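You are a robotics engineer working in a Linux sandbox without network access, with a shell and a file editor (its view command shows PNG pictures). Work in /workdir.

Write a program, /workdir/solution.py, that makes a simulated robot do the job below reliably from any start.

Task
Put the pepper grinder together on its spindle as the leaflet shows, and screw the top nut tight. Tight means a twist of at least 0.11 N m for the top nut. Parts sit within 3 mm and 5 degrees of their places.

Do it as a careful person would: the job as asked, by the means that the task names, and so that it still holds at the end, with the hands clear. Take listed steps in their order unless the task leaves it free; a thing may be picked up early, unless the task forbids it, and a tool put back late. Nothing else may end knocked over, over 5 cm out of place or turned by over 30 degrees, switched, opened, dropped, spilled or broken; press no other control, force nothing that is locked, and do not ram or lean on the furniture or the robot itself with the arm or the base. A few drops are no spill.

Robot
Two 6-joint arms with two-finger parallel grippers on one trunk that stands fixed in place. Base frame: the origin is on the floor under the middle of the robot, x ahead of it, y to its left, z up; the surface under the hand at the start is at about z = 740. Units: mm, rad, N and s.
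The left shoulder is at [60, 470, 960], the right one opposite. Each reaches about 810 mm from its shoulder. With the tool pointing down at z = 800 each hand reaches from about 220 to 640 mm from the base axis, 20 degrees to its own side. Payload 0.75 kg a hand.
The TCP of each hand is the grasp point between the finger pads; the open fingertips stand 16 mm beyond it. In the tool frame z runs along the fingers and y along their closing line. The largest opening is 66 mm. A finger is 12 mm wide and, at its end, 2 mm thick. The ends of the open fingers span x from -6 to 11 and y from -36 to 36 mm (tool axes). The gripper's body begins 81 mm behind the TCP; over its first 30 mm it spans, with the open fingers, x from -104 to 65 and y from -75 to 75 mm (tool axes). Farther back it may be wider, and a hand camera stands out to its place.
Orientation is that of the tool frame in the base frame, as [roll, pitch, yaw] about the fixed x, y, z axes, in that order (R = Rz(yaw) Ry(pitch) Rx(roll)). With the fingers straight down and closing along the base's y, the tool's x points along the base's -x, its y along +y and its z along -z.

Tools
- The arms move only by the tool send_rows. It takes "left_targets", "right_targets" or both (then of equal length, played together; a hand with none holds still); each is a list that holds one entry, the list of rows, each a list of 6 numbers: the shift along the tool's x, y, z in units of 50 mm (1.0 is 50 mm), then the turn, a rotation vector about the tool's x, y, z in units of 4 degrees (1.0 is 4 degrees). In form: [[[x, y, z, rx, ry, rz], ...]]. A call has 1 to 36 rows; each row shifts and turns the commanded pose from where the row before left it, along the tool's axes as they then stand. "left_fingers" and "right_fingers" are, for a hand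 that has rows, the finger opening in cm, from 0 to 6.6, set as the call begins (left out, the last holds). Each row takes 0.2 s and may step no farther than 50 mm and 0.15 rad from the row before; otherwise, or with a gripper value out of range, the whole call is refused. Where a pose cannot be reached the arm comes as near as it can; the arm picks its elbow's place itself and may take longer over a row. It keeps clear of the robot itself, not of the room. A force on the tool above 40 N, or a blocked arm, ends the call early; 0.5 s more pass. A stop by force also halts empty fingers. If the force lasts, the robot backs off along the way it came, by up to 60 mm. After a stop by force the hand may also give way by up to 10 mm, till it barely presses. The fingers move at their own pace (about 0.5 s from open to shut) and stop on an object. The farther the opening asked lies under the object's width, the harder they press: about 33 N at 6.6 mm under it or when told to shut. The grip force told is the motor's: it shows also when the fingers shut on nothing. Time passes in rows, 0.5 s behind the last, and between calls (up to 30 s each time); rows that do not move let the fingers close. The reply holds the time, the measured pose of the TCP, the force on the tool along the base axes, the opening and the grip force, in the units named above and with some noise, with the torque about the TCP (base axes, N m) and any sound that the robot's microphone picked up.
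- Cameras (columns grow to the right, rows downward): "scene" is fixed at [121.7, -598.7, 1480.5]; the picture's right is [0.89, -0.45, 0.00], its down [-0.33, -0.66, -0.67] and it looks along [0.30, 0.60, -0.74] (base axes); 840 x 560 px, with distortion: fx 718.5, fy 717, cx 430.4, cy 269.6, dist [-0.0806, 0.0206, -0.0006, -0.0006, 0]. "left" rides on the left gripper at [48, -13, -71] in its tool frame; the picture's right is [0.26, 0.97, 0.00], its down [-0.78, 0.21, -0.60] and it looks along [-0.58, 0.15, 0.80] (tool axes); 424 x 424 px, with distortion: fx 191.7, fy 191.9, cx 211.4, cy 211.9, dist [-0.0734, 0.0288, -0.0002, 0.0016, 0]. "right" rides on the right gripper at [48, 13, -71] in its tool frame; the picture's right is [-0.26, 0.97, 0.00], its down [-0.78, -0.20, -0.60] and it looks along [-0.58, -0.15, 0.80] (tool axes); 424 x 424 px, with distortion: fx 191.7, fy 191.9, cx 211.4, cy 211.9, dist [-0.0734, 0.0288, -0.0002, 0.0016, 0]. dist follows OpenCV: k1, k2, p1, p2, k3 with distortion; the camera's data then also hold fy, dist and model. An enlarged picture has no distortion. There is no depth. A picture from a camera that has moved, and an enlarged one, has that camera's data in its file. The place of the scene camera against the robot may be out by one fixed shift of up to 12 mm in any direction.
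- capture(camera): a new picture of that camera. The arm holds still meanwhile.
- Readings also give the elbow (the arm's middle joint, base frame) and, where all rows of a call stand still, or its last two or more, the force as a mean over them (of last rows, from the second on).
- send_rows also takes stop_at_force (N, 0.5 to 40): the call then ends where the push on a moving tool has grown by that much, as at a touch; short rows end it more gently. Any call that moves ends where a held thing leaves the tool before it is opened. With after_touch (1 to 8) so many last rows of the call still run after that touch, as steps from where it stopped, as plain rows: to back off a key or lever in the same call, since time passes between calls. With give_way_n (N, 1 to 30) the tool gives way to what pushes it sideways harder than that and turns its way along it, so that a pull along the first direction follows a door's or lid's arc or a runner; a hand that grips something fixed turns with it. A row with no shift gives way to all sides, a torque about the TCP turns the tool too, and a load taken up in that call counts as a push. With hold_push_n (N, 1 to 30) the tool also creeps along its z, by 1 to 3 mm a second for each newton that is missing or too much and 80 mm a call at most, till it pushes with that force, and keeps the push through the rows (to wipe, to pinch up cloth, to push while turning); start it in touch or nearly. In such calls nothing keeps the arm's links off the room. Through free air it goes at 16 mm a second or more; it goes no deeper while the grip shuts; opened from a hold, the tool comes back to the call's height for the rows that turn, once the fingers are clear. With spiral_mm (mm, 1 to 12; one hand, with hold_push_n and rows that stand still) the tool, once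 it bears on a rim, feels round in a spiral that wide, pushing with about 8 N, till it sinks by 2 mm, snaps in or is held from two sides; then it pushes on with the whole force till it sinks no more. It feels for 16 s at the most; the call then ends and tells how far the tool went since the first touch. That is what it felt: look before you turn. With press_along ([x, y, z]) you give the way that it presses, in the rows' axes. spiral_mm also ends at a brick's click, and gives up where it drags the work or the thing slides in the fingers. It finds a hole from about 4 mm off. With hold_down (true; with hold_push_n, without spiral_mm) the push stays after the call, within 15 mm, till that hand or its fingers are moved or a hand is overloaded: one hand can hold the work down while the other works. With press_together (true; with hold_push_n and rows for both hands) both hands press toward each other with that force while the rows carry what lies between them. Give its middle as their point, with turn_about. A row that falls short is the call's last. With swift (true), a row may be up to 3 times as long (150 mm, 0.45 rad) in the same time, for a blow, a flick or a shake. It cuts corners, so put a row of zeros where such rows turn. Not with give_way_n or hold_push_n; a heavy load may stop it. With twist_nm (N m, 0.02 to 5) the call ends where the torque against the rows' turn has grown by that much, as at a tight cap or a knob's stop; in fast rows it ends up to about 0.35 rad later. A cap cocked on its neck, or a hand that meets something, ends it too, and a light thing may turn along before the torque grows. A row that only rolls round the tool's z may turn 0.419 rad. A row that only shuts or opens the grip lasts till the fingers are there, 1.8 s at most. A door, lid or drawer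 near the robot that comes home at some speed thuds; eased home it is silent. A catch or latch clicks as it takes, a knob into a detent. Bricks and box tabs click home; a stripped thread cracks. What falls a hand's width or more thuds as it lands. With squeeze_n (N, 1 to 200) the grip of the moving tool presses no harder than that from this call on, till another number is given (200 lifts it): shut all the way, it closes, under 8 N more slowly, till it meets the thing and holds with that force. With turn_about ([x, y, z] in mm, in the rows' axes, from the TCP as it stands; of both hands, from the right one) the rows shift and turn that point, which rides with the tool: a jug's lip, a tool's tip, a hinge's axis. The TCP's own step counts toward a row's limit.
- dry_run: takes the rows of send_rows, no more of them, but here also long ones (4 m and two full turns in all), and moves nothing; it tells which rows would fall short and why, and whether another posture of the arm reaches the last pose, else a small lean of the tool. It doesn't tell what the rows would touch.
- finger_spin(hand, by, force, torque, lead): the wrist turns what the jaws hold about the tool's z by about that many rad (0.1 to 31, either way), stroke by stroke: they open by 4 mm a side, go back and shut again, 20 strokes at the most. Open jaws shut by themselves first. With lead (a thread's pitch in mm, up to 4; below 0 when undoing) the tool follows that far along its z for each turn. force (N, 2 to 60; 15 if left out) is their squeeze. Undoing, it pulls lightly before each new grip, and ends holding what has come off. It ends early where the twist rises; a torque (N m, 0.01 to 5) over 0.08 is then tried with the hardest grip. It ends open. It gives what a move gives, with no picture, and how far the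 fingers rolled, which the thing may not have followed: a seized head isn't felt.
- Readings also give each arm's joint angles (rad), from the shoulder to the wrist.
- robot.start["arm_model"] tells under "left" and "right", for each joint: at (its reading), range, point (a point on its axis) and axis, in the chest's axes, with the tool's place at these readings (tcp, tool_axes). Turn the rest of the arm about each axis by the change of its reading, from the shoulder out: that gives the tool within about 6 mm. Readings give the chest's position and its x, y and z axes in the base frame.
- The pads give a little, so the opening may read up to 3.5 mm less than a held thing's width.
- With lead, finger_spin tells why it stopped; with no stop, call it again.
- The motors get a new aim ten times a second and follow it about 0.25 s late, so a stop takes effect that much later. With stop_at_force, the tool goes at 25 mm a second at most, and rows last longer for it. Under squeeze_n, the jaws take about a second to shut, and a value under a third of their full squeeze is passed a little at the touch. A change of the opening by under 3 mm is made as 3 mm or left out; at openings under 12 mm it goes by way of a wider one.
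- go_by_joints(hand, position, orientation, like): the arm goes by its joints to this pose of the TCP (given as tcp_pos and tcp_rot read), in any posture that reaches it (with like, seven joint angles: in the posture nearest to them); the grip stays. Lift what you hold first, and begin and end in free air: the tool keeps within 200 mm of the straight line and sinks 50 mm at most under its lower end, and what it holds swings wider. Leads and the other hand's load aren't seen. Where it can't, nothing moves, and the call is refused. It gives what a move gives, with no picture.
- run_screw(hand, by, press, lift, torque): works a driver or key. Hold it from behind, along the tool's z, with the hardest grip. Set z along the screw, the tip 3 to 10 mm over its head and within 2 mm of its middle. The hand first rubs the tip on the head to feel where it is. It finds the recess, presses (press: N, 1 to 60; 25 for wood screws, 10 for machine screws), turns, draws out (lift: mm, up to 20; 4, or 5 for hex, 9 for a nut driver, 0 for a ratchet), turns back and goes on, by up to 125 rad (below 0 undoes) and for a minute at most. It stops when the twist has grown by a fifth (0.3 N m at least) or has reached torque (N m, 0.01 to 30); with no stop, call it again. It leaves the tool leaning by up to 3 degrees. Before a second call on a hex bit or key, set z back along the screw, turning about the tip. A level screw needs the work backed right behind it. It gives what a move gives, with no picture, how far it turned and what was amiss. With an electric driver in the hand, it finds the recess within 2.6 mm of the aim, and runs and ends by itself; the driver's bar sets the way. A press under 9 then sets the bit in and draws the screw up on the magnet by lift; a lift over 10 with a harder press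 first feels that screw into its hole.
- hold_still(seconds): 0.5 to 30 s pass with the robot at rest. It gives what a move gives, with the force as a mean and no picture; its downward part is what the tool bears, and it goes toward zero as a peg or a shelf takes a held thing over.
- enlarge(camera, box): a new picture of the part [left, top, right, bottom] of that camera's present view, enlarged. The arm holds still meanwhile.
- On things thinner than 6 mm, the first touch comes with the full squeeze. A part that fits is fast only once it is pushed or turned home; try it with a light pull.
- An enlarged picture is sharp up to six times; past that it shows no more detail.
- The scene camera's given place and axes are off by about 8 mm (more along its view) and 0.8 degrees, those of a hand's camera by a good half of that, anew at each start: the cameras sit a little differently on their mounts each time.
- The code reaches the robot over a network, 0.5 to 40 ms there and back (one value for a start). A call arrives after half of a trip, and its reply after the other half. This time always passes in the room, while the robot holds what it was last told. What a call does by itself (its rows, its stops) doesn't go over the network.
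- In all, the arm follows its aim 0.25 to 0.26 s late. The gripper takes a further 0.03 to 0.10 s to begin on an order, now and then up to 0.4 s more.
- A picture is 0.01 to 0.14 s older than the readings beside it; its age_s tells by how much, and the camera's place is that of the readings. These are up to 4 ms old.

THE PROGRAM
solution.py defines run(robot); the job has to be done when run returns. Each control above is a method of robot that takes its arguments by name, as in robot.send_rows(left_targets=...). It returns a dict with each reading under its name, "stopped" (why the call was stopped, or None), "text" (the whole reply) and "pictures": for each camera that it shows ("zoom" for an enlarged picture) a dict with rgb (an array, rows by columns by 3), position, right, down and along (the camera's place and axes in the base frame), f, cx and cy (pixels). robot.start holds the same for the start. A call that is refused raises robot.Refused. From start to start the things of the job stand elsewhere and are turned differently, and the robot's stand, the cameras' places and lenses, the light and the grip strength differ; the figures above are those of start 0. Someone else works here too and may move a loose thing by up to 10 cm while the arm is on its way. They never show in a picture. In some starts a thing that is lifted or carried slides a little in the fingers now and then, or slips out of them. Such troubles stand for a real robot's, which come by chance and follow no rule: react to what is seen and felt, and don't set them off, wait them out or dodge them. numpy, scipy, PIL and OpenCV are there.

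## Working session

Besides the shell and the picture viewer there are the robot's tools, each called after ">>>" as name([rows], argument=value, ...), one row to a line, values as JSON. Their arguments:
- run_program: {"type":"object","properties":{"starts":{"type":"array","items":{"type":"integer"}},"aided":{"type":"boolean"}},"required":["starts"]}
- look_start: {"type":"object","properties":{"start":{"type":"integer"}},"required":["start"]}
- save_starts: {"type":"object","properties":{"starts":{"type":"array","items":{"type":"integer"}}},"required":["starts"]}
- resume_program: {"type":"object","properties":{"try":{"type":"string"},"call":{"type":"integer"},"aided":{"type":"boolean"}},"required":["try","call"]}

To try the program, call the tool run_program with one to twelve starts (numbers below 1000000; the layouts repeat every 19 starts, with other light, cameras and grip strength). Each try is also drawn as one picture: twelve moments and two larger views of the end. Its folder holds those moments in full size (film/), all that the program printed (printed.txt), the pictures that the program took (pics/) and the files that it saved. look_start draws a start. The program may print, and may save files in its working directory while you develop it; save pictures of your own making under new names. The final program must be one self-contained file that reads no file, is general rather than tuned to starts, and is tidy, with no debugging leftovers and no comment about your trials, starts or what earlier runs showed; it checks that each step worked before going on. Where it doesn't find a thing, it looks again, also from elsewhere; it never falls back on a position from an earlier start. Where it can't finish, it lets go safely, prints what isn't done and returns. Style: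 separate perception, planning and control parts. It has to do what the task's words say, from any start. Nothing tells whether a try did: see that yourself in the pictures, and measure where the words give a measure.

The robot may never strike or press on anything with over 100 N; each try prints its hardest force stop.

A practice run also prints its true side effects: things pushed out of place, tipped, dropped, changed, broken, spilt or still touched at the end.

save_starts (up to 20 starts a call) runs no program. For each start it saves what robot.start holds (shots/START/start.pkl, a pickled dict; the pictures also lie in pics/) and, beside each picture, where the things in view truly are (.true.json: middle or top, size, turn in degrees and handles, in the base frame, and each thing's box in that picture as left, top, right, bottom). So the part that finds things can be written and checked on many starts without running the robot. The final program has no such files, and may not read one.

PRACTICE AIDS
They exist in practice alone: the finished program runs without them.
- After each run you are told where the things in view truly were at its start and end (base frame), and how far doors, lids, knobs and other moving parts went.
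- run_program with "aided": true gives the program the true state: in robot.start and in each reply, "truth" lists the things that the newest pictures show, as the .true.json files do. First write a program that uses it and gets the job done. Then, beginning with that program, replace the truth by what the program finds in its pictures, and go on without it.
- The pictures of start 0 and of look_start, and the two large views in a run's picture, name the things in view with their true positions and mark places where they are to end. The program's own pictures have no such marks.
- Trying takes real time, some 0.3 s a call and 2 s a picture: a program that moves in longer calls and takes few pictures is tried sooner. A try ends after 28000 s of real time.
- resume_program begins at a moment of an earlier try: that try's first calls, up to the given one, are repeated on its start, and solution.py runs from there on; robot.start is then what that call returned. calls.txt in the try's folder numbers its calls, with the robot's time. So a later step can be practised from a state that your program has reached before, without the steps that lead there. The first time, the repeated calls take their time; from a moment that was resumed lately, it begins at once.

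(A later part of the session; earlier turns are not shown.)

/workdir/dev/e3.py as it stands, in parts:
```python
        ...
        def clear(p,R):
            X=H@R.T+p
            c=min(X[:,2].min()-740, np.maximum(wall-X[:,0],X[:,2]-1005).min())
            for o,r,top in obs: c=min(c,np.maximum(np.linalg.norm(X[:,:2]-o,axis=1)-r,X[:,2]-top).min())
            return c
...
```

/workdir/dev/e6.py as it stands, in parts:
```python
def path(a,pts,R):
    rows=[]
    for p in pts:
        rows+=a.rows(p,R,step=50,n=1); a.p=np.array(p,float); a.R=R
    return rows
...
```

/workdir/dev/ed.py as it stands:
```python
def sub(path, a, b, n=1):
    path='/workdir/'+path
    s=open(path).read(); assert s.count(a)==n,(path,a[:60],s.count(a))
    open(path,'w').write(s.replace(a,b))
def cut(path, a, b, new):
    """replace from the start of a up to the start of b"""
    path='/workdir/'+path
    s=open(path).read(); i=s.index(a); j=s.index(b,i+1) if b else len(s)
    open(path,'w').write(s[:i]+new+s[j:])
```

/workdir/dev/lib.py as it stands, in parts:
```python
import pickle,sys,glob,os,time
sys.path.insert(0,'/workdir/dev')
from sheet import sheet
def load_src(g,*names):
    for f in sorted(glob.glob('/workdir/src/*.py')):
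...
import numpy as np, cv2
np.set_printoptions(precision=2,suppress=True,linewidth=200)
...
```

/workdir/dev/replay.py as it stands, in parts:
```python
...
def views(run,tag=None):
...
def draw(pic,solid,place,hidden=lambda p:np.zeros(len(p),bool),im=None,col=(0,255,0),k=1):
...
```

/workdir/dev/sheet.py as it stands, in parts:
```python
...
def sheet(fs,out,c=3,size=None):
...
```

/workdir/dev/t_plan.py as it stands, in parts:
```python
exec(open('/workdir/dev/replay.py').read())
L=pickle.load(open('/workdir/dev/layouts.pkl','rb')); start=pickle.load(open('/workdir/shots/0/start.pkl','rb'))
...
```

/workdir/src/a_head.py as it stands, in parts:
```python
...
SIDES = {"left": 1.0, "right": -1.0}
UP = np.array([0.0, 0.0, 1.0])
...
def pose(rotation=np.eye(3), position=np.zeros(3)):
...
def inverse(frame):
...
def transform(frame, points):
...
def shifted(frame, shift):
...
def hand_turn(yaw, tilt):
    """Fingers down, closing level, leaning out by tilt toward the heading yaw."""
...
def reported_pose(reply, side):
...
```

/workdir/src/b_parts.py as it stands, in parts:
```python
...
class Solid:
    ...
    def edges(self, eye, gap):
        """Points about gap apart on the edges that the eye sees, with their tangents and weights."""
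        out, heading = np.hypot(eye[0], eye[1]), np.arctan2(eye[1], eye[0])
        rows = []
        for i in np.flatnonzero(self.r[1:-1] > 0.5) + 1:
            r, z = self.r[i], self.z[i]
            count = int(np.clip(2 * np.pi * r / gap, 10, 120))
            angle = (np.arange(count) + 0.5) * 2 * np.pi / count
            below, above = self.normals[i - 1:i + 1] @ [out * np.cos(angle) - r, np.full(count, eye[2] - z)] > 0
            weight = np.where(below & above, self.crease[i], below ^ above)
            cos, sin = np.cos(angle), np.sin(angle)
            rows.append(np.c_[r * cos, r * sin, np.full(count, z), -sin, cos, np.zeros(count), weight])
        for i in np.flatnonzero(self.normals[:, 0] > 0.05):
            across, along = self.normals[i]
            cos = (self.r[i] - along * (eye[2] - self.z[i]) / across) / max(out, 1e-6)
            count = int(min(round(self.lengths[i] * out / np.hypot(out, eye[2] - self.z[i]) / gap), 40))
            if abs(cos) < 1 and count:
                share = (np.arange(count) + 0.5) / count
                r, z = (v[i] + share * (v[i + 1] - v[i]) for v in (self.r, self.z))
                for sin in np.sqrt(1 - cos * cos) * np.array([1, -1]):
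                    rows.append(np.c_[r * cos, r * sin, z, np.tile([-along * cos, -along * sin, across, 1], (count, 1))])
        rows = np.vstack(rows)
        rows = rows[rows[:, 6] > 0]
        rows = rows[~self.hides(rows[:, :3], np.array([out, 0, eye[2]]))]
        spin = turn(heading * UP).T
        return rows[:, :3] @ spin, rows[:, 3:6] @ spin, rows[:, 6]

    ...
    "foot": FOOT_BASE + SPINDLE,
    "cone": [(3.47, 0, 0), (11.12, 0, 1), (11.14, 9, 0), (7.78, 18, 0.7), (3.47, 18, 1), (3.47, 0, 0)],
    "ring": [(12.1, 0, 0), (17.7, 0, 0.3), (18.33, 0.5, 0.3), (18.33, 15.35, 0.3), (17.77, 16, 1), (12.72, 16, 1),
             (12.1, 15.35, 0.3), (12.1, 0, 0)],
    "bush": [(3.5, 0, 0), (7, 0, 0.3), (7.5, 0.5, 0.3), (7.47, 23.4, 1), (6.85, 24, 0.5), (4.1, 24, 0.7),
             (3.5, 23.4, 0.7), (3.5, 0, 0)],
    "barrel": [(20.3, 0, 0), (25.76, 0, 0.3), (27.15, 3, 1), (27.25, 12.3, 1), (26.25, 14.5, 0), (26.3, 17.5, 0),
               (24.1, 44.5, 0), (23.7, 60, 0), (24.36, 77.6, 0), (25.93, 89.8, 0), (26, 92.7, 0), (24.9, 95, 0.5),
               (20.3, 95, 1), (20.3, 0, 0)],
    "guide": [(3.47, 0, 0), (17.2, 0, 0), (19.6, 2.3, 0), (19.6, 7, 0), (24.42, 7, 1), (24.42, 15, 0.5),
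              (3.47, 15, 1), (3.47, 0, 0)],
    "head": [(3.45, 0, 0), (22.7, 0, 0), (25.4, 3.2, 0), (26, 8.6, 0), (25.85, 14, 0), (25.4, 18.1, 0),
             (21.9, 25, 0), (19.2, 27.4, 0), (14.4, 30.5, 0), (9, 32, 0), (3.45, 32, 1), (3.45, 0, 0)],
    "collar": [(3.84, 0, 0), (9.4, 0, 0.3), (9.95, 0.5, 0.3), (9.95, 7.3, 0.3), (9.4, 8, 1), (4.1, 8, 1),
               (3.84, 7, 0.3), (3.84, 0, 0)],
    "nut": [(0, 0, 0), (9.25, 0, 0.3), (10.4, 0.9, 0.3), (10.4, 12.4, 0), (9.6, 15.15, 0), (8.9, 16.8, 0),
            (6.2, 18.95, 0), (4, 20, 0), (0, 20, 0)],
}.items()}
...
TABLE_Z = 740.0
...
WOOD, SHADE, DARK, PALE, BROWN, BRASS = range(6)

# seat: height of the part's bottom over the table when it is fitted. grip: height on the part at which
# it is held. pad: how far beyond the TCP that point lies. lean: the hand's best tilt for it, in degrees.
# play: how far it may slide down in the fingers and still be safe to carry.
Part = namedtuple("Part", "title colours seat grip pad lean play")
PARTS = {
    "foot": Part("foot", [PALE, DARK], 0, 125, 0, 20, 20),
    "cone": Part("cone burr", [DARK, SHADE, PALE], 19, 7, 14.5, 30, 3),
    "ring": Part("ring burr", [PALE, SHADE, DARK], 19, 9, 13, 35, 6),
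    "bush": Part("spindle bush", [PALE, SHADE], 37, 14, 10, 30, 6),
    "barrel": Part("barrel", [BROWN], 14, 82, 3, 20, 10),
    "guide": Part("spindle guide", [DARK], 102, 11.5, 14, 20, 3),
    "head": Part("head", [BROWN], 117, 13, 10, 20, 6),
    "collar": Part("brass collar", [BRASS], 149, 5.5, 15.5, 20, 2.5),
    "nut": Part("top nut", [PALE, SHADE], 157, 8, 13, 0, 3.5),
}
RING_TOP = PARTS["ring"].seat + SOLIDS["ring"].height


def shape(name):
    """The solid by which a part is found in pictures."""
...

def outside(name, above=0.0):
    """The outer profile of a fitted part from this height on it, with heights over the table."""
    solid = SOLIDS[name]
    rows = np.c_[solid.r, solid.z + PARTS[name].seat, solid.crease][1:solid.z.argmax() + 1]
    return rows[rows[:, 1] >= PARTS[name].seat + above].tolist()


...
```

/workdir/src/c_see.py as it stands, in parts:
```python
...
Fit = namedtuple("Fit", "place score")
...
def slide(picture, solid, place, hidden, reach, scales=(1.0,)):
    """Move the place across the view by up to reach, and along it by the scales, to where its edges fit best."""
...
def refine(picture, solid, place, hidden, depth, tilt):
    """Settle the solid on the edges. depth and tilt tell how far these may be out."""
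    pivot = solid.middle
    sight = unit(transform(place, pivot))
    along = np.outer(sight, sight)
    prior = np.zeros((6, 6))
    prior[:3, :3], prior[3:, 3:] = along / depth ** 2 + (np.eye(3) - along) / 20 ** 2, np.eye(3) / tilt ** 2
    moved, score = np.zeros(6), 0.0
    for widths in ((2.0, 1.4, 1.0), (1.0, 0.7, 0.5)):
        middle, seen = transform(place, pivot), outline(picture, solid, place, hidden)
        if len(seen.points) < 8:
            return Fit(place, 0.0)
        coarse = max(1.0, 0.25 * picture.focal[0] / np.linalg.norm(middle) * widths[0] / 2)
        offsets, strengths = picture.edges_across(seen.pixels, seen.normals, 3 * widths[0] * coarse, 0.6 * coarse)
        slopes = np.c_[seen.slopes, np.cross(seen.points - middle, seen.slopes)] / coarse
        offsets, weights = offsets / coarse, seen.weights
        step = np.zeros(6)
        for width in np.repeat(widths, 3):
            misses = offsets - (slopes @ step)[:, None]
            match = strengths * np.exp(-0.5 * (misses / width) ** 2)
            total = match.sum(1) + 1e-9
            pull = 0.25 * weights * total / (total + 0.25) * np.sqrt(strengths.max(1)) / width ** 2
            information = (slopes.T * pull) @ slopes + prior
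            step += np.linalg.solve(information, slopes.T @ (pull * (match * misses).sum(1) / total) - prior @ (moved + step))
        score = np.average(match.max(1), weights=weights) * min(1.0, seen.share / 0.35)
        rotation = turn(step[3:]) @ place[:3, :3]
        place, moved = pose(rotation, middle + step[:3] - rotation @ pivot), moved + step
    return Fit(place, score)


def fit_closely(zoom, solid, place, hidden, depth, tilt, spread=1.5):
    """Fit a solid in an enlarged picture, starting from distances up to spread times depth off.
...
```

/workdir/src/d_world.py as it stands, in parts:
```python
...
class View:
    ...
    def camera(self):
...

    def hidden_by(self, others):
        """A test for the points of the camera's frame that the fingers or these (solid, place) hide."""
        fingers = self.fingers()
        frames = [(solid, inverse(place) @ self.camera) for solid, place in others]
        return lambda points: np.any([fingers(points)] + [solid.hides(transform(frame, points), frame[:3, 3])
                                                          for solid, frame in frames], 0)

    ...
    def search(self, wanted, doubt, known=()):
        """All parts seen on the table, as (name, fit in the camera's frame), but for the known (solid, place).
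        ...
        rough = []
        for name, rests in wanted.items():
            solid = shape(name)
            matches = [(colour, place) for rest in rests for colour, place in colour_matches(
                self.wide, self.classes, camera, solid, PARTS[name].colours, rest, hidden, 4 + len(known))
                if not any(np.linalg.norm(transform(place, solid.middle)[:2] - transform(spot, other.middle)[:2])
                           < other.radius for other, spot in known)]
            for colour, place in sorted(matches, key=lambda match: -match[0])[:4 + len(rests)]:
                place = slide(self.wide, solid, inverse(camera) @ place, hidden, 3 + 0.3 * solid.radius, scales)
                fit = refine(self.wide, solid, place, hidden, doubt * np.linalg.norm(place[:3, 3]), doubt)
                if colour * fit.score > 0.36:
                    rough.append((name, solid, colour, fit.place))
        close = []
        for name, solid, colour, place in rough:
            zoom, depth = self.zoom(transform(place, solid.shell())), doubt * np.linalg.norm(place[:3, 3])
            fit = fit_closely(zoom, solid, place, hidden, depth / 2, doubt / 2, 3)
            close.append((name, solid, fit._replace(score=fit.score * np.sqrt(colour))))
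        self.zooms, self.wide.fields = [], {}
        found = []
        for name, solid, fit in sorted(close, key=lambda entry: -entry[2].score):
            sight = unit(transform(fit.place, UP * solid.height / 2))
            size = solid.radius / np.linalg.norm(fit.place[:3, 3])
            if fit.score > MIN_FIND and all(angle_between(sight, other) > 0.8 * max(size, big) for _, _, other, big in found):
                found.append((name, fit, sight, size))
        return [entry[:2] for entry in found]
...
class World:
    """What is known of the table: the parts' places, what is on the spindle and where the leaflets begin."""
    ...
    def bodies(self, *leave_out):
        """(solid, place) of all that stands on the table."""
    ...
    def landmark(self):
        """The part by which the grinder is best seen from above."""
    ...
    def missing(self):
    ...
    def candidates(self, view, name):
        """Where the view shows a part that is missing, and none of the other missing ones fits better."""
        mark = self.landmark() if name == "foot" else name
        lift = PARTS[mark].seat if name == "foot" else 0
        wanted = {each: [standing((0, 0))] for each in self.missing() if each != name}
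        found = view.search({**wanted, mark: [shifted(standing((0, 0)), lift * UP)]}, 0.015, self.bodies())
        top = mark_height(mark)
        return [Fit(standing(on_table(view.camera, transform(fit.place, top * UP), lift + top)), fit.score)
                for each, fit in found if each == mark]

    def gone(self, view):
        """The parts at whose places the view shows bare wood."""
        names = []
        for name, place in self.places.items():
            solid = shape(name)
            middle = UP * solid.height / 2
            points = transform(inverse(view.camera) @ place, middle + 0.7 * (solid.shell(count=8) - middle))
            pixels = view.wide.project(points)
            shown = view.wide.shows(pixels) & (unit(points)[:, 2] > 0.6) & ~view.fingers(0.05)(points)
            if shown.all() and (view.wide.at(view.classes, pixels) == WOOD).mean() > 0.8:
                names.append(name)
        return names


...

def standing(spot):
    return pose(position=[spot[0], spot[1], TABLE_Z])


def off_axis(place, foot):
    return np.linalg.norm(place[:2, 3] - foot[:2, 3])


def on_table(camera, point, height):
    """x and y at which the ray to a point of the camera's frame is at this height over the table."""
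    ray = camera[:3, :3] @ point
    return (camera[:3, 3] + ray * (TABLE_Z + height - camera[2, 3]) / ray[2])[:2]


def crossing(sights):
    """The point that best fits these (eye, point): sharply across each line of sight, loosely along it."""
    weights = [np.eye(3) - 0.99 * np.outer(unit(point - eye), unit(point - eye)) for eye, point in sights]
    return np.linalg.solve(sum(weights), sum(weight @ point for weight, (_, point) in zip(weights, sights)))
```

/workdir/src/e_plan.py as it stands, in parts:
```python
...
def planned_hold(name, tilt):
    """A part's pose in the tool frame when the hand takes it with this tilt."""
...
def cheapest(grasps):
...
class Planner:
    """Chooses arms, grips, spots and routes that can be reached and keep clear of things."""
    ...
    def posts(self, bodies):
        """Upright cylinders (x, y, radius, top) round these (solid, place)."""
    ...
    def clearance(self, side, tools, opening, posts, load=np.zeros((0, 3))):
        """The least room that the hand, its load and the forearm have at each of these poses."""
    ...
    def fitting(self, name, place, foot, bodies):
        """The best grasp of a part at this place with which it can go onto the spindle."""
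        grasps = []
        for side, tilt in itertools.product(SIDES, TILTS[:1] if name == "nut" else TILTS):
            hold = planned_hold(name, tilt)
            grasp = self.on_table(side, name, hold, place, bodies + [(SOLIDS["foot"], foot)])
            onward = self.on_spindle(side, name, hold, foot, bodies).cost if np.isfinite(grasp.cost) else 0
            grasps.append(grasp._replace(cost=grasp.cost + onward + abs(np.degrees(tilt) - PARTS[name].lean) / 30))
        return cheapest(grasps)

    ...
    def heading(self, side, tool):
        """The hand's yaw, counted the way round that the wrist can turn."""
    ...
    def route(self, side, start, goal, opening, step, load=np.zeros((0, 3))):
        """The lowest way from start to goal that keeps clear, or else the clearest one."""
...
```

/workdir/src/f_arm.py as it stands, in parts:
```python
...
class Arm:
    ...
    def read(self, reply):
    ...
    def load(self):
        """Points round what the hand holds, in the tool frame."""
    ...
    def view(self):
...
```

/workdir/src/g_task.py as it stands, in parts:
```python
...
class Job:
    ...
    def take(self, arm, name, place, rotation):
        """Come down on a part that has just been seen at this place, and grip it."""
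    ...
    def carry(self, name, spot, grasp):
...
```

```bash
cd /workdir && cat > dev/t_way.py <<'E'
exec(open('/workdir/dev/replay.py').read())
D,P_=load('029_start6'); W=World(D['start']); P=Planner(W)
T={'cone':(465,51),'foot':(412,-125),'collar':(483,-113),'barrel':(340,115),'bush':(391,6),'ring':(422,-204),'guide':(282,-250),'head':(361,298)}
W.places={n:standing(p) for n,p in T.items()}; W.wall=577
W.calibration.models['right'].errors[:9]=np.r_[np.radians([-0.63,-0.05,0.19,0.69,0.01,-1.2]),3.52,6.94,-4.4]
g=cheapest([P.on_table(s,'collar',planned_hold('collar',np.radians(t)),W.places['collar'],W.bodies('collar')) for s in SIDES for t in (20,0,10)])
print(g.cost,g.side,g.tool)
start=shifted(reported_pose(D['log'][337]['r'],'right'),[0,0,0]); print(start)
goal=shifted(g.tool,40*UP); posts=P.posts(W.bodies())
print(P.clearance('right',np.array([start,goal]),66,posts),P.clearance('right',np.array([start,goal]),39.9,posts))
for h in (0,100,200):
    print(P.clearance('right',np.array([shifted(goal,z*UP) for z in range(0,200,20)]),66,posts))
try: print(len(P.route('right',start,goal,66,45)))
except Failure as e: print(e)
E
python3 dev/t_way.py
```

```text
0.4498350865524693 right [[  -0.98    0.17    0.    484.97]
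 [   0.17    0.98   -0.   -113.35]
 [  -0.      0.     -1.    761.  ]
 [   0.      0.      0.      1.  ]]
[[ -0.86  -0.49   0.14 467.4 ]
 [ -0.49   0.87   0.06 -46.1 ]
 [ -0.16  -0.02  -0.99 949.4 ]
 [  0.     0.     0.     1.  ]]
[53.44 21.98] [53.44 21.98]
[21.98  7.98 -6.02 -8.5  -9.87 -3.   17.   37.   43.55 46.62]
[21.98  7.98 -6.02 -8.5  -9.87 -3.   17.   37.   43.55 46.62]
[21.98  7.98 -6.02 -8.5  -9.87 -3.   17.   37.   43.55 46.62]
the right hand has no clear way
```

```bash
cd /workdir && cp -r src src_028 && cat dev/ed.py && cat > /tmp/e1.py <<'E'
import sys; sys.path.insert(0,'/workdir/dev')
from ed import *
B='src/b_parts.py'
sub(B,'''        for i in np.flatnonzero(self.r[1:-1] > 0.5) + 1:
''','''        for i in np.flatnonzero(self.r[1:None if eye[2] < 0 else -1] > 0.5) + 1:
''')
sub(B,'''            below, above = self.normals[i - 1:i + 1] @ [out * np.cos(angle) - r, np.full(count, eye[2] - z)] > 0
            weight = np.where(below & above, self.crease[i], below ^ above)
            cos, sin = np.cos(angle), np.sin(angle)
''','''            cos, sin = np.cos(angle), np.sin(angle)
            faces = self.normals.take([i - 1, i], axis=0, mode="wrap")
            below, above = faces @ [out * cos - r, np.full(count, eye[2] - z)] > 0
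            weight = np.where(below & above, self.crease[i], below ^ above)
''')
sub(B,'(3.47, 18, 1), (3.47, 0, 0)]','(3.47, 18, 1), (3.47, 0, 1)]')
sub(B,'(12.1, 15.35, 0.3), (12.1, 0, 0)]','(12.1, 15.35, 0.3), (12.1, 0, 1)]')
sub(B,'(3.5, 23.4, 0.7), (3.5, 0, 0)]','(3.5, 23.4, 0.7), (3.5, 0, 1)]')
sub(B,'(20.3, 95, 1), (20.3, 0, 0)]','(20.3, 95, 1), (20.3, 0, 1)]')
sub(B,'(3.47, 15, 1), (3.47, 0, 0)]','(3.47, 15, 1), (3.47, 0, 1)]')
sub(B,'(17.2, 0, 0), (19.6, 2.3, 0)','(17.2, 0, 0.7), (19.6, 2.3, 0)')
sub(B,'(3.45, 32, 1), (3.45, 0, 0)]','(3.45, 32, 1), (3.45, 0, 1)]')
sub(B,'(3.84, 7, 0.3), (3.84, 0, 0)]','(3.84, 7, 0.3), (3.84, 0, 1)]')
sub(B,'''    "nut": [(0, 0, 0), (9.25, 0, 0.3), (10.4, 0.9, 0.3), (10.4, 12.4, 0), (9.6, 15.15, 0), (8.9, 16.8, 0),
            (6.2, 18.95, 0), (4, 20, 0), (0, 20, 0)],''','''    "nut": [(3.7, 0, 0), (9.25, 0, 1), (10.4, 0.9, 0.3), (10.4, 12.4, 0), (9.6, 15.15, 0), (8.9, 16.8, 0),
            (6.2, 18.95, 0), (4, 20, 0), (0, 20, 0), (0, 12, 0), (3.7, 12, 0), (3.7, 0, 1)],''')
cut(B,'# seat: height of','RING_TOP =','''# seat: height of the part's bottom over the table when it is fitted. grip: height on the part at which
# it is held. pad: how far beyond the TCP that point lies. tilt: the hand's best tilt for it, in degrees.
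# play: how far it may slide down in the fingers and still be safe to carry.
# leans: the angles from upright, in degrees, at which it can rest on the table.
Part = namedtuple("Part", "title colours seat grip pad tilt play leans")
PARTS = {
    "foot": Part("foot", [PALE, DARK], 0, 125, 0, 20, 20, [0]),
    "cone": Part("cone burr", [DARK, SHADE, PALE], 19, 7, 14.5, 30, 3, [0, 90, 110, 180]),
    "ring": Part("ring burr", [PALE, SHADE, DARK], 19, 9, 13, 35, 6, [0, 90]),
    "bush": Part("spindle bush", [PALE, SHADE], 37, 14, 10, 30, 6, [0, 90]),
    "barrel": Part("barrel", [BROWN], 14, 82, 3, 20, 10, [0, 91, 180]),
    "guide": Part("spindle guide", [DARK], 102, 11.5, 14, 20, 3, [0, 90, 180]),
    "head": Part("head", [BROWN], 117, 13, 10, 20, 6, [0, 92, 180]),
    "collar": Part("brass collar", [BRASS], 149, 5.5, 15.5, 20, 2.5, [0, 90]),
    "nut": Part("top nut", [PALE, SHADE], 157, 8, 13, 0, 3.5, [0, 90, 180]),
}
REVERSIBLE = ("ring", "bush", "collar")
''')
sub(B,'''def outside(name''','''def standing(spot):
    return pose(position=[spot[0], spot[1], TABLE_Z])


def resting(solid, lean, heading=0.0, spot=np.zeros(2)):
    """The place of a solid that touches the table with its middle over the spot, leaning toward the heading."""
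    rotation = hand_turn(heading, np.pi - lean)
    lowest = (solid.z * np.cos(lean) - solid.r * abs(np.sin(lean))).min()
    return pose(rotation, [*(spot - (rotation @ solid.middle)[:2]), TABLE_Z - lowest])


def rests(name):
    """The ways in which a part may rest on the table, with headings in rough steps."""
    headings = np.radians(np.arange(0, 180 if name in REVERSIBLE else 360, 22.5))
    return [resting(shape(name), np.radians(lean), heading)
            for lean in PARTS[name].leans for heading in (headings if lean % 180 else [0])]


def upright(place):
    return place[2, 2] > 0.97


def lying(place):
    return abs(place[2, 2]) < 0.7


def heading_of(place):
    return np.arctan2(place[1, 2], place[0, 2])


def outside(name''')
D='src/d_world.py'
sub(D,'''def standing(spot):
    return pose(position=[spot[0], spot[1], TABLE_Z])


''','')
C='src/c_see.py'
sub(C,'''    """Settle the solid on the edges. depth and tilt tell how far these may be out."""''','''    """Settle the solid on the edges. depth and tilt (a number, or a matrix by axes) tell how far these may be out."""''')
sub(C,'''    prior[:3, :3], prior[3:, 3:] = along / depth ** 2 + (np.eye(3) - along) / 20 ** 2, np.eye(3) / tilt ** 2
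''','''    prior[:3, :3] = along / depth ** 2 + (np.eye(3) - along) / 20 ** 2
    prior[3:, 3:] = np.linalg.matrix_power(np.dot(tilt, np.eye(3)), -2)
''')
sub(D,'''                place = slide(self.wide, solid, inverse(camera) @ place, hidden, 3 + 0.3 * solid.radius, scales)
                fit = refine(self.wide, solid, place, hidden, doubt * np.linalg.norm(place[:3, 3]), doubt)
''','''                tilt = self.leeway(place, doubt)
                place = slide(self.wide, solid, inverse(camera) @ place, hidden, 3 + 0.3 * solid.radius, scales)
                fit = refine(self.wide, solid, place, hidden, doubt * np.linalg.norm(place[:3, 3]), tilt)
''')
sub(D,'''            fit = fit_closely(zoom, solid, place, hidden, depth / 2, doubt / 2, 3)
''','''            fit = fit_closely(zoom, solid, place, hidden, depth / 2, self.leeway(camera @ place, doubt / 2), 3)
''')
sub(D,'''    def hidden_by(self, others):''','''    def leeway(self, place, tilt):
        """How far a part at this place may be turned about the camera's axes: by tilt, but far more if it lies."""
        up = self.camera[2, :3]
        return 0.03 * np.eye(3) + 0.2 * np.outer(up, up) if lying(place) else tilt

    def hidden_by(self, others):''')
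cut(D,'''        mark = self.landmark() if name == "foot" else name
''','''    def gone(self''','''        mark = self.landmark() if name == "foot" else name
        lift = PARTS[mark].seat if name == "foot" else 0
        wanted = {each: rests(each) for each in self.missing() if each != name}
        found = view.search({**wanted, mark: [shifted(rest, lift * UP) for rest in rests(name)]}, 0.015, self.bodies())
        return [Fit(put_to_rest(mark, view.camera, fit.place, lift), fit.score) for each, fit in found if each == mark]

''')
sub(D,'''def crossing(sights):''','''def put_to_rest(name, camera, place, lift):
    """The resting place nearest to this one of the camera's frame, for a part that is seen lift over the table."""
    solid, seen = shape(name), camera @ place
    lean = min(np.radians(PARTS[name].leans), key=lambda lean: abs(np.cos(lean) - seen[2, 2]))
    height = transform(resting(solid, lean), solid.middle)[2] - TABLE_Z + lift
    return resting(solid, lean, heading_of(seen), on_table(camera, transform(place, solid.middle), height))


def crossing(sights):''')
E
python3 /tmp/e1.py; sed -i 's/PARTS\[name\]\.lean)/PARTS[name].tilt)/' src/e_plan.py; grep -n "\.lean\b" src/*.py
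cat > dev/t_fallen.py <<'E'
import sys; sys.path.insert(0,'/workdir/dev')
from replay import *
import re
def models(run,M):
    for l in open(f'/workdir/runs/{run}/out.txt'):
        m=re.match(r'\d+ (left|right) \[(.*)\] \[(.*)\]',l)
        if m: M[m[1]].errors[:9]=np.r_[np.radians([*map(float,m[2].split())]),[*map(float,m[3].split())]]
if __name__=='__main__':
  only=sys.argv[1].split(',') if sys.argv[1]!='all' else None
  for s in sys.argv[2:]:
    run=f'029_start{s}'; D,M,V,T=views(run,'fallen'); models(run,M); w=World(D['start'])
    D,P=load(run)
    for v in V:
        pass
E
python3 - <<'E'
import sys; sys.path.insert(0,'/workdir/dev')
from lib import *
D,P=load('029_start15'); print([(p['i'],p['tag'],p['zoom']) for p in P if 160<p['i']<200])
E
```

```text
def sub(path, a, b, n=1):
    path='/workdir/'+path
    s=open(path).read(); assert s.count(a)==n,(path,a[:60],s.count(a))
    open(path,'w').write(s.replace(a,b))
def cut(path, a, b, new):
    """replace from the start of a up to the start of b"""
    path='/workdir/'+path
    s=open(path).read(); i=s.index(a); j=s.index(b,i+1) if b else len(s)
    open(path,'w').write(s[:i]+new+s[j:])
[(161, 'fallen barrel', False), (162, 'fallen barrel', True), (164, 'fallen barrel', False), (165, 'fallen barrel', True), (167, 'pick', False), (168, 'look_at', True), (175, 'pick', False), (176, 'measure_hold', True), (177, 'measure_hold', True), (183, '', False), (186, 'pick', False), (187, 'look_at', True), (191, 'find', False), (192, 'find', True), (194, 'pick', False), (195, 'look_at', True)]
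```

```bash
cd /workdir && cat > dev/t_fallen.py <<'E'
import sys; sys.path.insert(0,'/workdir/dev')
from replay import *
import re
def models(run,M):
    for l in open(f'/workdir/runs/{run}/out.txt'):
        m=re.match(r'\d+ (left|right) \[(.*)\] \[(.*)\]',l)
        if m: M[m[1]].errors[:9]=np.r_[np.radians([*map(float,m[2].split())]),[*map(float,m[3].split())]]
_fc=fit_closely; ALL=[]
def fit_closely(z,so,pl,*a):
    f=_fc(z,so,pl,*a); ALL.append(f); return f
if __name__=='__main__':
  only=sys.argv[1].split(',') if sys.argv[1]!='all' else None; ims=[]
  for s in sys.argv[2:]:
    run=f'029_start{s}'; D,M,V,T=views(run,'fallen'); models(run,M); w=World(D['start']); TT={}
    D,P=load(run)
    for v in V:
        n=v.rec['tag'].split()[1]
        if only and n not in only or n=='foot': continue
        for p in P:
            if p['i']<=v.rec['i']: TT.update(p['truth'])
        w.places={k:standing(t['centre']) for k,t in TT.items() if k!=n and t['centre'][2]>700}; w.stack=[k for k in PARTS if k not in w.places and k!=n and 0]
        w.missing=lambda:[n]; ALL.clear(); t0=time.time()
        c=w.candidates(v,n); t=TT[n]
        hyp={}
        for f in ALL:
            p=v.camera@f.place
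            if np.linalg.norm(transform(p,shape(n).middle)-t['centre'])<25:
                k=(int(round(np.degrees(np.arccos(p[2,2]))/10)*10),int(round(np.degrees(heading_of(p))/30)*30) if lying(p) else 0); hyp[k]=max(hyp.get(k,0),round(float(f.score),2))
        print(s,n,'true',t['tilt'],int(t['yaw']),'|',*['%.2f lean %.0f head %.0f d %s'%(f.score,np.degrees(np.arccos(f.place[2,2])),np.degrees(heading_of(f.place)),(transform(f.place,shape(n).middle)-t['centre']).round()) for f in c],'| n',len(ALL),sorted(hyp.items(),key=lambda x:-x[1])[:4],'%.0fs'%(time.time()-t0),flush=True)
        if t['tilt']>20 and c:
            f=max(ALL,key=lambda f:f.score); ims.append(cv2.resize(draw(v.zs[0],shape(n),f.place),(300,300),interpolation=cv2.INTER_AREA))
  if ims: sheet(ims,'view/ff%s.png'%sys.argv[2],6)
E
(python3 dev/t_fallen.py all 6 10 12 > /tmp/a.txt 2>&1 &  python3 dev/t_fallen.py all 13 15 8 > /tmp/b.txt 2>&1; wait); cat /tmp/a.txt /tmp/b.txt
```

```text
6 barrel true 90 97 | | n 0 [] 1s
6 barrel true 90 97 | 0.52 lean 91 head -174 d [ 4. -2.  1.] | n 0 [] 1s
Traceback (most recent call last):
  File "/workdir/dev/t_fallen.py", line 31, in <module>
    f=max(ALL,key=lambda f:f.score); ims.append(cv2.resize(draw(v.zs[0],shape(n),f.place),(300,300),interpolation=cv2.INTER_AREA))
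ValueError: max() iterable argument is empty
13 barrel true 90 140 | | n 0 [] 1s
13 barrel true 90 140 | 0.58 lean 91 head 49 d [ 4. -1.  1.] | n 0 [] 2s
Traceback (most recent call last):
  File "/workdir/dev/t_fallen.py", line 31, in <module>
    f=max(ALL,key=lambda f:f.score); ims.append(cv2.resize(draw(v.zs[0],shape(n),f.place),(300,300),interpolation=cv2.INTER_AREA))
ValueError: max() iterable argument is empty
```

```bash
cd /workdir && sed -i 's/^if __name__==.__main__.:$/import replay; replay.fit_closely=fit_closely\nif __name__=="__main__":/' dev/t_fallen.py && (python3 dev/t_fallen.py all 6 10 12 > /tmp/a.txt 2>&1 &  python3 dev/t_fallen.py all 13 15 8 > /tmp/b.txt 2>&1; wait); cat /tmp/a.txt /tmp/b.txt
```

```text
6 barrel true 90 97 | | n 2 [((90, -180), 0.3), ((90, 0), 0.24)] 2s
6 barrel true 90 97 | 0.52 lean 91 head -174 d [ 4. -2.  1.] | n 1 [((90, -180), 0.6)] 2s
/workdir/dev/t_fallen.py:30: RuntimeWarning: invalid value encountered in arccos
  print(s,n,'true',t['tilt'],int(t['yaw']),'|',*['%.2f lean %.0f head %.0f d %s'%(f.score,np.degrees(np.arccos(f.place[2,2])),np.degrees(heading_of(f.place)),(transform(f.place,shape(n).middle)-t['centre']).round()) for f in c],'| n',len(ALL),sorted(hyp.items(),key=lambda x:-x[1])[:4],'%.0fs'%(time.time()-t0),flush=True)
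6 head true 0 -163 | 0.76 lean nan head -0 d [ 7. -1.  0.] 0.46 lean 92 head -169 d [ -50. -187.   10.] | n 18 [((0, 0), 0.78), ((180, 0), 0.54), ((90, -150), 0.32), ((90, 0), 0.31)] 4s
6 head true 0 -163 | 0.80 lean 0 head 0 d [ 7. -3.  0.] | n 15 [((0, 0), 0.82), ((180, 0), 0.53), ((90, -120), 0.33), ((90, 60), 0.31)] 3s
6 guide true 0 -156 | 0.82 lean 0 head 0 d [ 3. -1.  0.] | n 2 [((0, 0), 0.85), ((180, 0), 0.52)] 1s
6 guide true 0 -156 | 0.60 lean 0 head -0 d [3. 2. 0.] | n 1 [((0, 0), 0.85)] 1s
6 ring true 0 164 | 0.59 lean 0 head 0 d [ 3. -2.  0.] | n 6 [((0, 0), 0.59), ((90, 60), 0.21), ((90, 30), 0.2), ((90, 0), 0.18)] 2s
6 ring true 0 164 | 0.60 lean 0 head 0 d [ 1. -3.  0.] 0.54 lean 90 head 48 d [ 264. -324.   10.] 0.51 lean 90 head 44 d [ 222. -260.   10.] | n 8 [((0, 0), 0.6), ((90, 150), 0.2), ((90, 0), 0.18), ((90, 90), 0.17)] 2s
6 cone true 0 91 | 0.85 lean 0 head -0 d [ 5. -2.  0.] 0.58 lean 0 head -0 d [-69. -51.   0.] | n 35 [((0, 0), 0.85), ((180, 0), 0.41), ((110, -30), 0.36), ((90, 60), 0.35)] 7s
6 cone true 0 91 | 0.85 lean 0 head 0 d [ 4. -3.  0.] 0.54 lean 0 head -0 d [-71. -54.   0.] 0.53 lean 90 head 10 d [ 157. -489.    2.] | n 35 [((0, 0), 0.85), ((180, 0), 0.45), ((110, -90), 0.38), ((90, 0), 0.37)] 8s
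6 bush true 0 57 | 0.70 lean 0 head 0 d [ 5. -2.  0.] 0.65 lean 90 head 21 d [  75. -309.   -4.] 0.55 lean 90 head 24 d [  99. -379.   -4.] 0.51 lean 90 head 9 d [  85. -341.   -4.] 0.48 lean 90 head 24 d [ 112. -410.   -4.] 0.48 lean 90 head 20 d [  97. -399.   -4.] 0.47 lean 90 head 22 d [ 109. -420.   -4.] | n 10 [((0, 0), 0.71), ((90, 120), 0.2)] 4s
6 bush true 0 57 | 0.66 lean 0 head -0 d [ 4. -0.  0.] 0.48 lean 90 head -0 d [-76.  81.  -4.] 0.43 lean 90 head 41 d [ 98. -43.  -4.] 0.43 lean 90 head 3 d [209.  91.  -4.] 0.42 lean 90 head -14 d [-28.  83.  -4.] | n 6 [((0, 0), 0.69), ((90, 0), 0.26)] 3s
10 barrel true 90 51 | 0.60 lean 91 head 141 d [-6. -0.  1.] | n 2 [((90, 150), 0.6), ((90, -30), 0.28)] 2s
10 barrel true 90 51 | | n 2 [((90, -30), 0.33), ((90, 150), 0.28)] 2s
10 head true 0 -129 | 0.75 lean 0 head 0 d [2. 2. 0.] | n 14 [((0, 0), 0.8), ((180, 0), 0.59), ((90, 30), 0.34), ((90, 150), 0.31)] 2s
10 head true 0 -129 | 0.73 lean 0 head 0 d [1. 3. 0.] | n 17 [((0, 0), 0.75), ((180, 0), 0.55), ((90, 60), 0.37), ((90, -30), 0.35)] 2s
10 guide true 0 121 | 0.91 lean 0 head 0 d [3. 2. 0.] | n 2 [((0, 0), 0.91), ((180, 0), 0.55)] 1s
10 guide true 0 121 | 0.92 lean 0 head 0 d [2. 2. 0.] | n 2 [((0, 0), 0.92), ((180, 0), 0.54)] 1s
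10 ring true 0 83 | 0.77 lean 0 head 0 d [4. 1. 0.] | n 9 [((0, 0), 0.77), ((90, 60), 0.27), ((90, 90), 0.23), ((90, 30), 0.22)] 3s
10 ring true 0 83 | 0.82 lean 0 head 0 d [5. 2. 0.] 0.50 lean 90 head 87 d [ 62. 335.  10.] 0.48 lean 90 head 35 d [ 46. 331.  10.] | n 10 [((0, 0), 0.82), ((90, 60), 0.23), ((90, 120), 0.22), ((90, 0), 0.21)] 2s
10 cone true 0 -91 | 0.81 lean nan head -0 d [-3.  2.  0.] 0.45 lean 110 head -167 d [  84. -387.    1.] | n 33 [((0, 0), 0.81), ((180, 0), 0.47), ((110, 150), 0.34), ((110, -60), 0.34)] 8s
10 cone true 0 -91 | 0.82 lean 0 head 0 d [-1. -1.  0.] 0.43 lean 110 head 6 d [-43. 269.   1.] 0.40 lean 90 head 12 d [-52. 260.   2.] | n 33 [((0, 0), 0.82), ((180, 0), 0.48), ((90, -90), 0.37), ((110, 0), 0.36)] 6s
10 bush true 90 51 | 0.72 lean 90 head 142 d [-3.  2.  0.] | n 6 [((90, 150), 0.72), ((90, 60), 0.25), ((0, 0), 0.23), ((90, 30), 0.13)] 3s
10 bush true 90 51 | 0.64 lean 90 head 141 d [-3.  5.  0.] 0.54 lean 90 head 156 d [-145. -261.    0.] | n 3 [((90, 150), 0.64)] 3s
10 nut true 180 -169 | 0.67 lean 90 head 158 d [156. 163.   0.] 0.57 lean 180 head -13 d [3. 0. 0.] | n 22 [((180, 0), 0.58), ((0, 0), 0.56), ((90, -120), 0.46), ((90, 150), 0.38)] 5s
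10 nut true 180 -169 | 0.60 lean 90 head 88 d [-51. -74.   0.] 0.55 lean 90 head 34 d [-54. -62.   0.] 0.51 lean 90 head 42 d [-61. -54.   0.] 0.48 lean 90 head -138 d [-55. -91.   0.] | n 19 [((90, -120), 0.33)] 3s
10 collar true 0 -149 | 0.81 lean 0 head 0 d [2. 1. 0.] | n 7 [((0, 0), 0.81), ((90, 30), 0.29), ((90, 60), 0.29), ((90, 90), 0.23)] 1s
10 collar true 0 -149 | 0.81 lean 0 head 0 d [4. 2. 0.] | n 9 [((0, 0), 0.81), ((90, 120), 0.32), ((90, 60), 0.27), ((90, 90), 0.27)] 2s
12 barrel true 90 -133 | | n 0 [] 0s
12 barrel true 90 -133 | | n 0 [] 0s
12 head true 0 -10 | 0.76 lean 0 head -0 d [-5. -6.  0.] | n 10 [((0, 0), 0.8), ((180, 0), 0.6), ((90, -150), 0.33), ((90, -120), 0.27)] 2s
12 head true 0 -10 | 0.72 lean 0 head -0 d [-6. -6.  0.] | n 13 [((0, 0), 0.73), ((180, 0), 0.55), ((90, -150), 0.31), ((90, -30), 0.3)] 2s
12 guide true 0 -62 | 0.90 lean 0 head -0 d [-9. -7.  0.] | n 2 [((0, 0), 0.9), ((180, 0), 0.52)] 0s
12 guide true 0 -62 | 0.89 lean 0 head -0 d [-10.  -5.   0.] | n 2 [((0, 0), 0.89), ((180, 0), 0.53)] 0s
12 ring true 0 -139 | 0.56 lean 0 head -0 d [-4. -5.  0.] 0.52 lean 90 head 75 d [80. 41. 10.] | n 4 [((0, 0), 0.56), ((90, 90), 0.16)] 1s
12 ring true 0 -139 | 0.55 lean 0 head 0 d [-5. -4.  0.] | n 4 [((0, 0), 0.55), ((90, 90), 0.18), ((90, 150), 0.17), ((90, 0), 0.15)] 1s
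12 cone true 0 45 | 0.81 lean 0 head -0 d [-9. -5.  0.] | n 33 [((0, 0), 0.81), ((180, 0), 0.42), ((90, 120), 0.39), ((90, -60), 0.33)] 4s
12 cone true 0 45 | 0.72 lean 0 head -0 d [-10.  -4.   0.] 0.60 lean 90 head 129 d [ 34. 168.   2.] | n 36 [((0, 0), 0.72), ((90, 60), 0.33), ((90, -120), 0.31), ((90, 30), 0.3)] 3s
12 bush true 90 -11 | 0.68 lean 90 head 78 d [-6. -4.  0.] 0.55 lean 0 head -0 d [180. 518.   5.] 0.51 lean 90 head 73 d [  17. -109.    0.] | n 12 [((90, 90), 0.68), ((90, 60), 0.35), ((0, 0), 0.18), ((90, 0), 0.16)] 2s
12 bush true 90 -11 | 0.57 lean 90 head 43 d [  17. -103.    0.] 0.49 lean 90 head 21 d [  30. -393.    0.] 0.42 lean 90 head 20 d [  33. -406.    0.] 0.40 lean 90 head 78 d [-5. -5.  0.] | n 12 [((90, 90), 0.4), ((90, 60), 0.21), ((90, 30), 0.17), ((0, 0), 0.13)] 2s
12 nut true 0 137 | 0.78 lean 0 head -0 d [-7. -6.  0.] 0.57 lean 90 head 157 d [-30. 106.   0.] | n 20 [((0, 0), 0.78), ((90, -150), 0.35), ((90, 150), 0.32), ((90, 30), 0.29)] 2s
12 nut true 0 137 | 0.80 lean 0 head -0 d [-6. -5.  0.] 0.60 lean 90 head -106 d [-26.  99.   0.] | n 20 [((0, 0), 0.8), ((90, -90), 0.42), ((90, -150), 0.34), ((90, -60), 0.33)] 2s
12 collar true 180 16 | 0.79 lean 0 head -0 d [-7. -7.  0.] | n 4 [((0, 0), 0.79), ((90, 30), 0.26), ((90, 0), 0.23)] 0s
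12 collar true 180 16 | 0.76 lean 0 head -0 d [-9. -5.  0.] | n 7 [((0, 0), 0.76), ((90, 120), 0.24), ((90, 0), 0.23), ((90, 150), 0.21)] 1s
13 barrel true 90 140 | | n 0 [] 2s
13 barrel true 90 140 | 0.58 lean 91 head 49 d [ 4. -1.  1.] | n 2 [((90, 60), 0.62), ((90, -120), 0.4)] 2s
13 head true 90 -138 | 0.65 lean 92 head -47 d [3. 1. 1.] | n 15 [((90, -60), 0.65), ((90, 120), 0.37), ((90, -30), 0.3), ((90, 90), 0.3)] 3s
13 head true 90 -138 | 0.72 lean 92 head -47 d [1. 0. 1.] | n 11 [((90, -60), 0.72), ((90, 120), 0.32), ((90, -30), 0.31), ((90, 0), 0.27)] 3s
13 guide true 0 6 | 0.90 lean 0 head -0 d [5. 0. 0.] | n 2 [((0, 0), 0.9), ((180, 0), 0.58)] 1s
13 ring true 0 -92 | 0.67 lean 0 head 0 d [ 5. -1.  0.] | n 7 [((0, 0), 0.67), ((90, 30), 0.3), ((90, 0), 0.25), ((90, 150), 0.25)] 2s
13 ring true 0 -92 | 0.66 lean 0 head -0 d [3. 1. 0.] | n 8 [((0, 0), 0.66), ((90, 0), 0.28), ((90, 30), 0.26), ((90, 120), 0.25)] 3s
13 cone true 0 -48 | 0.83 lean 0 head -0 d [ 4. -0.  0.] 0.57 lean 90 head -2 d [-112.  213.    2.] 0.45 lean 110 head -127 d [-106.   20.    1.] | n 36 [((0, 0), 0.85), ((180, 0), 0.45), ((90, 30), 0.39), ((90, 120), 0.38)] 7s
13 cone true 0 -48 | 0.83 lean 0 head 0 d [ 4. -2.  0.] 0.79 lean 90 head 39 d [ 243. -402.    2.] 0.58 lean 90 head 37 d [ 238. -367.    2.] 0.42 lean 90 head 125 d [ 228. -385.    2.] | n 37 [((0, 0), 0.83), ((180, 0), 0.47), ((90, 60), 0.38), ((90, 150), 0.38)] 7s
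13 bush true 0 85 | 0.77 lean 90 head 14 d [ 145. -549.   -4.] 0.73 lean 90 head 15 d [ 133. -511.   -4.] 0.57 lean 90 head 51 d [  14. -146.   -4.] 0.51 lean 90 head 54 d [  20. -138.   -4.] 0.48 lean 90 head 6 d [  53. -104.   -4.] 0.46 lean 90 head 53 d [  28. -130.   -4.] | n 13 [] 3s
13 bush true 0 85 | 0.73 lean 0 head -0 d [ 1. -0.  0.] 0.61 lean 90 head 62 d [  47. -100.   -4.] 0.48 lean 90 head 39 d [   1. -151.   -4.] 0.47 lean 90 head 134 d [ 38. 136.  -4.] 0.45 lean 90 head 63 d [  25. -115.   -4.] 0.41 lean 90 head 48 d [  13. -121.   -4.] 0.38 lean 90 head 60 d [   5. -144.   -4.] | n 11 [((0, 0), 0.78), ((90, 0), 0.25)] 4s
13 nut true 0 -47 | 0.64 lean 0 head 0 d [5. 1. 0.] 0.43 lean 0 head 0 d [-99. 307.   0.] | n 18 [((0, 0), 0.66), ((90, -120), 0.41), ((180, 0), 0.38), ((90, 120), 0.37)] 4s
13 nut true 0 -47 | 0.67 lean 90 head 131 d [ 195. -314.    0.] 0.64 lean 90 head 90 d [ 187. -283.    0.] 0.58 lean 0 head -0 d [ 5. -1.  0.] 0.53 lean 90 head 111 d [ 196. -303.    0.] | n 21 [((0, 0), 0.58), ((90, 180), 0.42), ((90, 120), 0.38), ((90, -30), 0.37)] 4s
13 collar true 0 -180 | 0.72 lean 0 head 0 d [ 5. -0.  0.] | n 7 [((0, 0), 0.72), ((90, 30), 0.35), ((90, 150), 0.33), ((90, 0), 0.31)] 1s
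13 collar true 0 -180 | 0.72 lean 0 head 0 d [ 4. -2.  0.] | n 8 [((0, 0), 0.72), ((90, 90), 0.3), ((90, 120), 0.3), ((90, 60), 0.3)] 1s
15 barrel true 90 -75 | 0.41 lean 91 head -163 d [3. 3. 2.] | n 2 [((90, -150), 0.44), ((90, 30), 0.29)] 1s
15 barrel true 90 -75 | | n 0 [] 1s
15 guide true 180 -110 | 0.85 lean 0 head 0 d [-1.  5.  0.] | n 3 [((0, 0), 0.85), ((180, 0), 0.67), ((90, 30), 0.27)] 2s
15 guide true 180 -110 | 0.85 lean 0 head 0 d [2. 6. 0.] | n 2 [((0, 0), 0.85), ((180, 0), 0.65)] 1s
15 ring true 180 -43 | 0.72 lean 0 head 0 d [2. 8. 0.] | n 4 [((0, 0), 0.79), ((90, 90), 0.25), ((90, 0), 0.24), ((90, 120), 0.21)] 2s
15 ring true 180 -43 | 0.70 lean 0 head 0 d [-3. 11.  0.] | n 4 [((0, 0), 0.77), ((90, 120), 0.26), ((90, 150), 0.24), ((90, 60), 0.24)] 2s
15 cone true 0 -132 | 0.84 lean 90 head 35 d [ 343. -475.    2.] 0.79 lean 0 head 0 d [-1.  3.  0.] 0.74 lean 90 head -140 d [ 375. -516.    2.] 0.70 lean 90 head -128 d [187. -81.   2.] 0.64 lean 90 head 33 d [ 363. -470.    2.] 0.43 lean 90 head -36 d [ 290. -433.    2.] 0.41 lean 0 head -0 d [ 314. -437.    0.] | n 33 [((0, 0), 0.79), ((90, 60), 0.39), ((90, -30), 0.32), ((90, -60), 0.31)] 6s
15 cone true 0 -132 | 0.82 lean 0 head 0 d [1. 6. 0.] 0.56 lean 90 head 26 d [ -49. -168.    2.] 0.41 lean 90 head 3 d [ -59. -150.    2.] | n 19 [((0, 0), 0.82), ((90, 120), 0.36), ((90, -150), 0.31), ((90, 30), 0.3)] 6s
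15 bush true 90 -121 | 0.84 lean 90 head 150 d [0. 4. 0.] | n 5 [((90, 150), 0.84), ((90, 0), 0.25), ((90, 120), 0.18), ((90, 60), 0.17)] 3s
15 bush true 90 -121 | 0.58 lean 90 head 150 d [1. 8. 0.] | n 2 [((90, 150), 0.6), ((90, 60), 0.22)] 2s
15 collar true 0 -139 | 0.77 lean 0 head 0 d [2. 6. 0.] | n 8 [((0, 0), 0.77), ((90, 60), 0.31), ((90, 150), 0.31), ((90, 90), 0.27)] 2s
15 collar true 0 -139 | 0.79 lean 0 head 0 d [-3.  7.  0.] | n 7 [((0, 0), 0.79), ((90, 120), 0.37), ((90, 60), 0.29), ((90, 90), 0.28)] 2s
8 barrel true 90 72 | | n 2 [((90, 150), 0.33), ((90, -30), 0.26)] 2s
8 barrel true 90 72 | 0.52 lean 91 head 163 d [-4.  3.  1.] | n 2 [((90, 150), 0.59), ((90, -30), 0.33)] 2s
8 head true 0 3 | 0.75 lean 0 head 0 d [-3.  2.  0.] 0.46 lean 92 head 164 d [ -79. -134.   10.] | n 16 [((0, 0), 0.78), ((180, 0), 0.58), ((90, 0), 0.31), ((90, 90), 0.3)] 2s
8 head true 0 3 | 0.75 lean 0 head 0 d [-3.  3.  0.] | n 12 [((0, 0), 0.79), ((180, 0), 0.58), ((90, -150), 0.31), ((90, -180), 0.3)] 2s
8 collar true 1 26 | 0.77 lean 0 head 0 d [  0.   3. -25.] | n 8 [((0, 0), 0.77), ((90, 0), 0.29), ((90, 30), 0.29), ((90, 150), 0.26)] 2s
8 collar true 0 25 | 0.82 lean 0 head 0 d [-2.  5.  0.] 0.49 lean 90 head 0 d [-59. 441.   6.] | n 6 [((0, 0), 0.82), ((90, 90), 0.3), ((90, 60), 0.28), ((90, 0), 0.25)] 1s
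```

```bash
cd /workdir && cat > dev/t_b.py <<'E'
import sys; sys.path.insert(0,'/workdir/dev')
from t_fallen import *
pal=np.array([(200,170,120),(120,100,70),(30,30,30),(255,255,255),(150,40,20),(255,220,0)],np.uint8); ims=[]
for s,k in ((6,0),(13,0),(15,1),(12,0),(10,1)):
    run=f'029_start{s}'; D,M,V,T=views(run,'fallen barrel'); v=V[k]
    ims.append(np.vstack([v.wide.rgb.astype(np.uint8),pal[v.classes]]))
cv2.imwrite('view/b.png',np.hstack(ims)[...,::-1])
E
python3 dev/t_b.py
```

```text
(no output)
```

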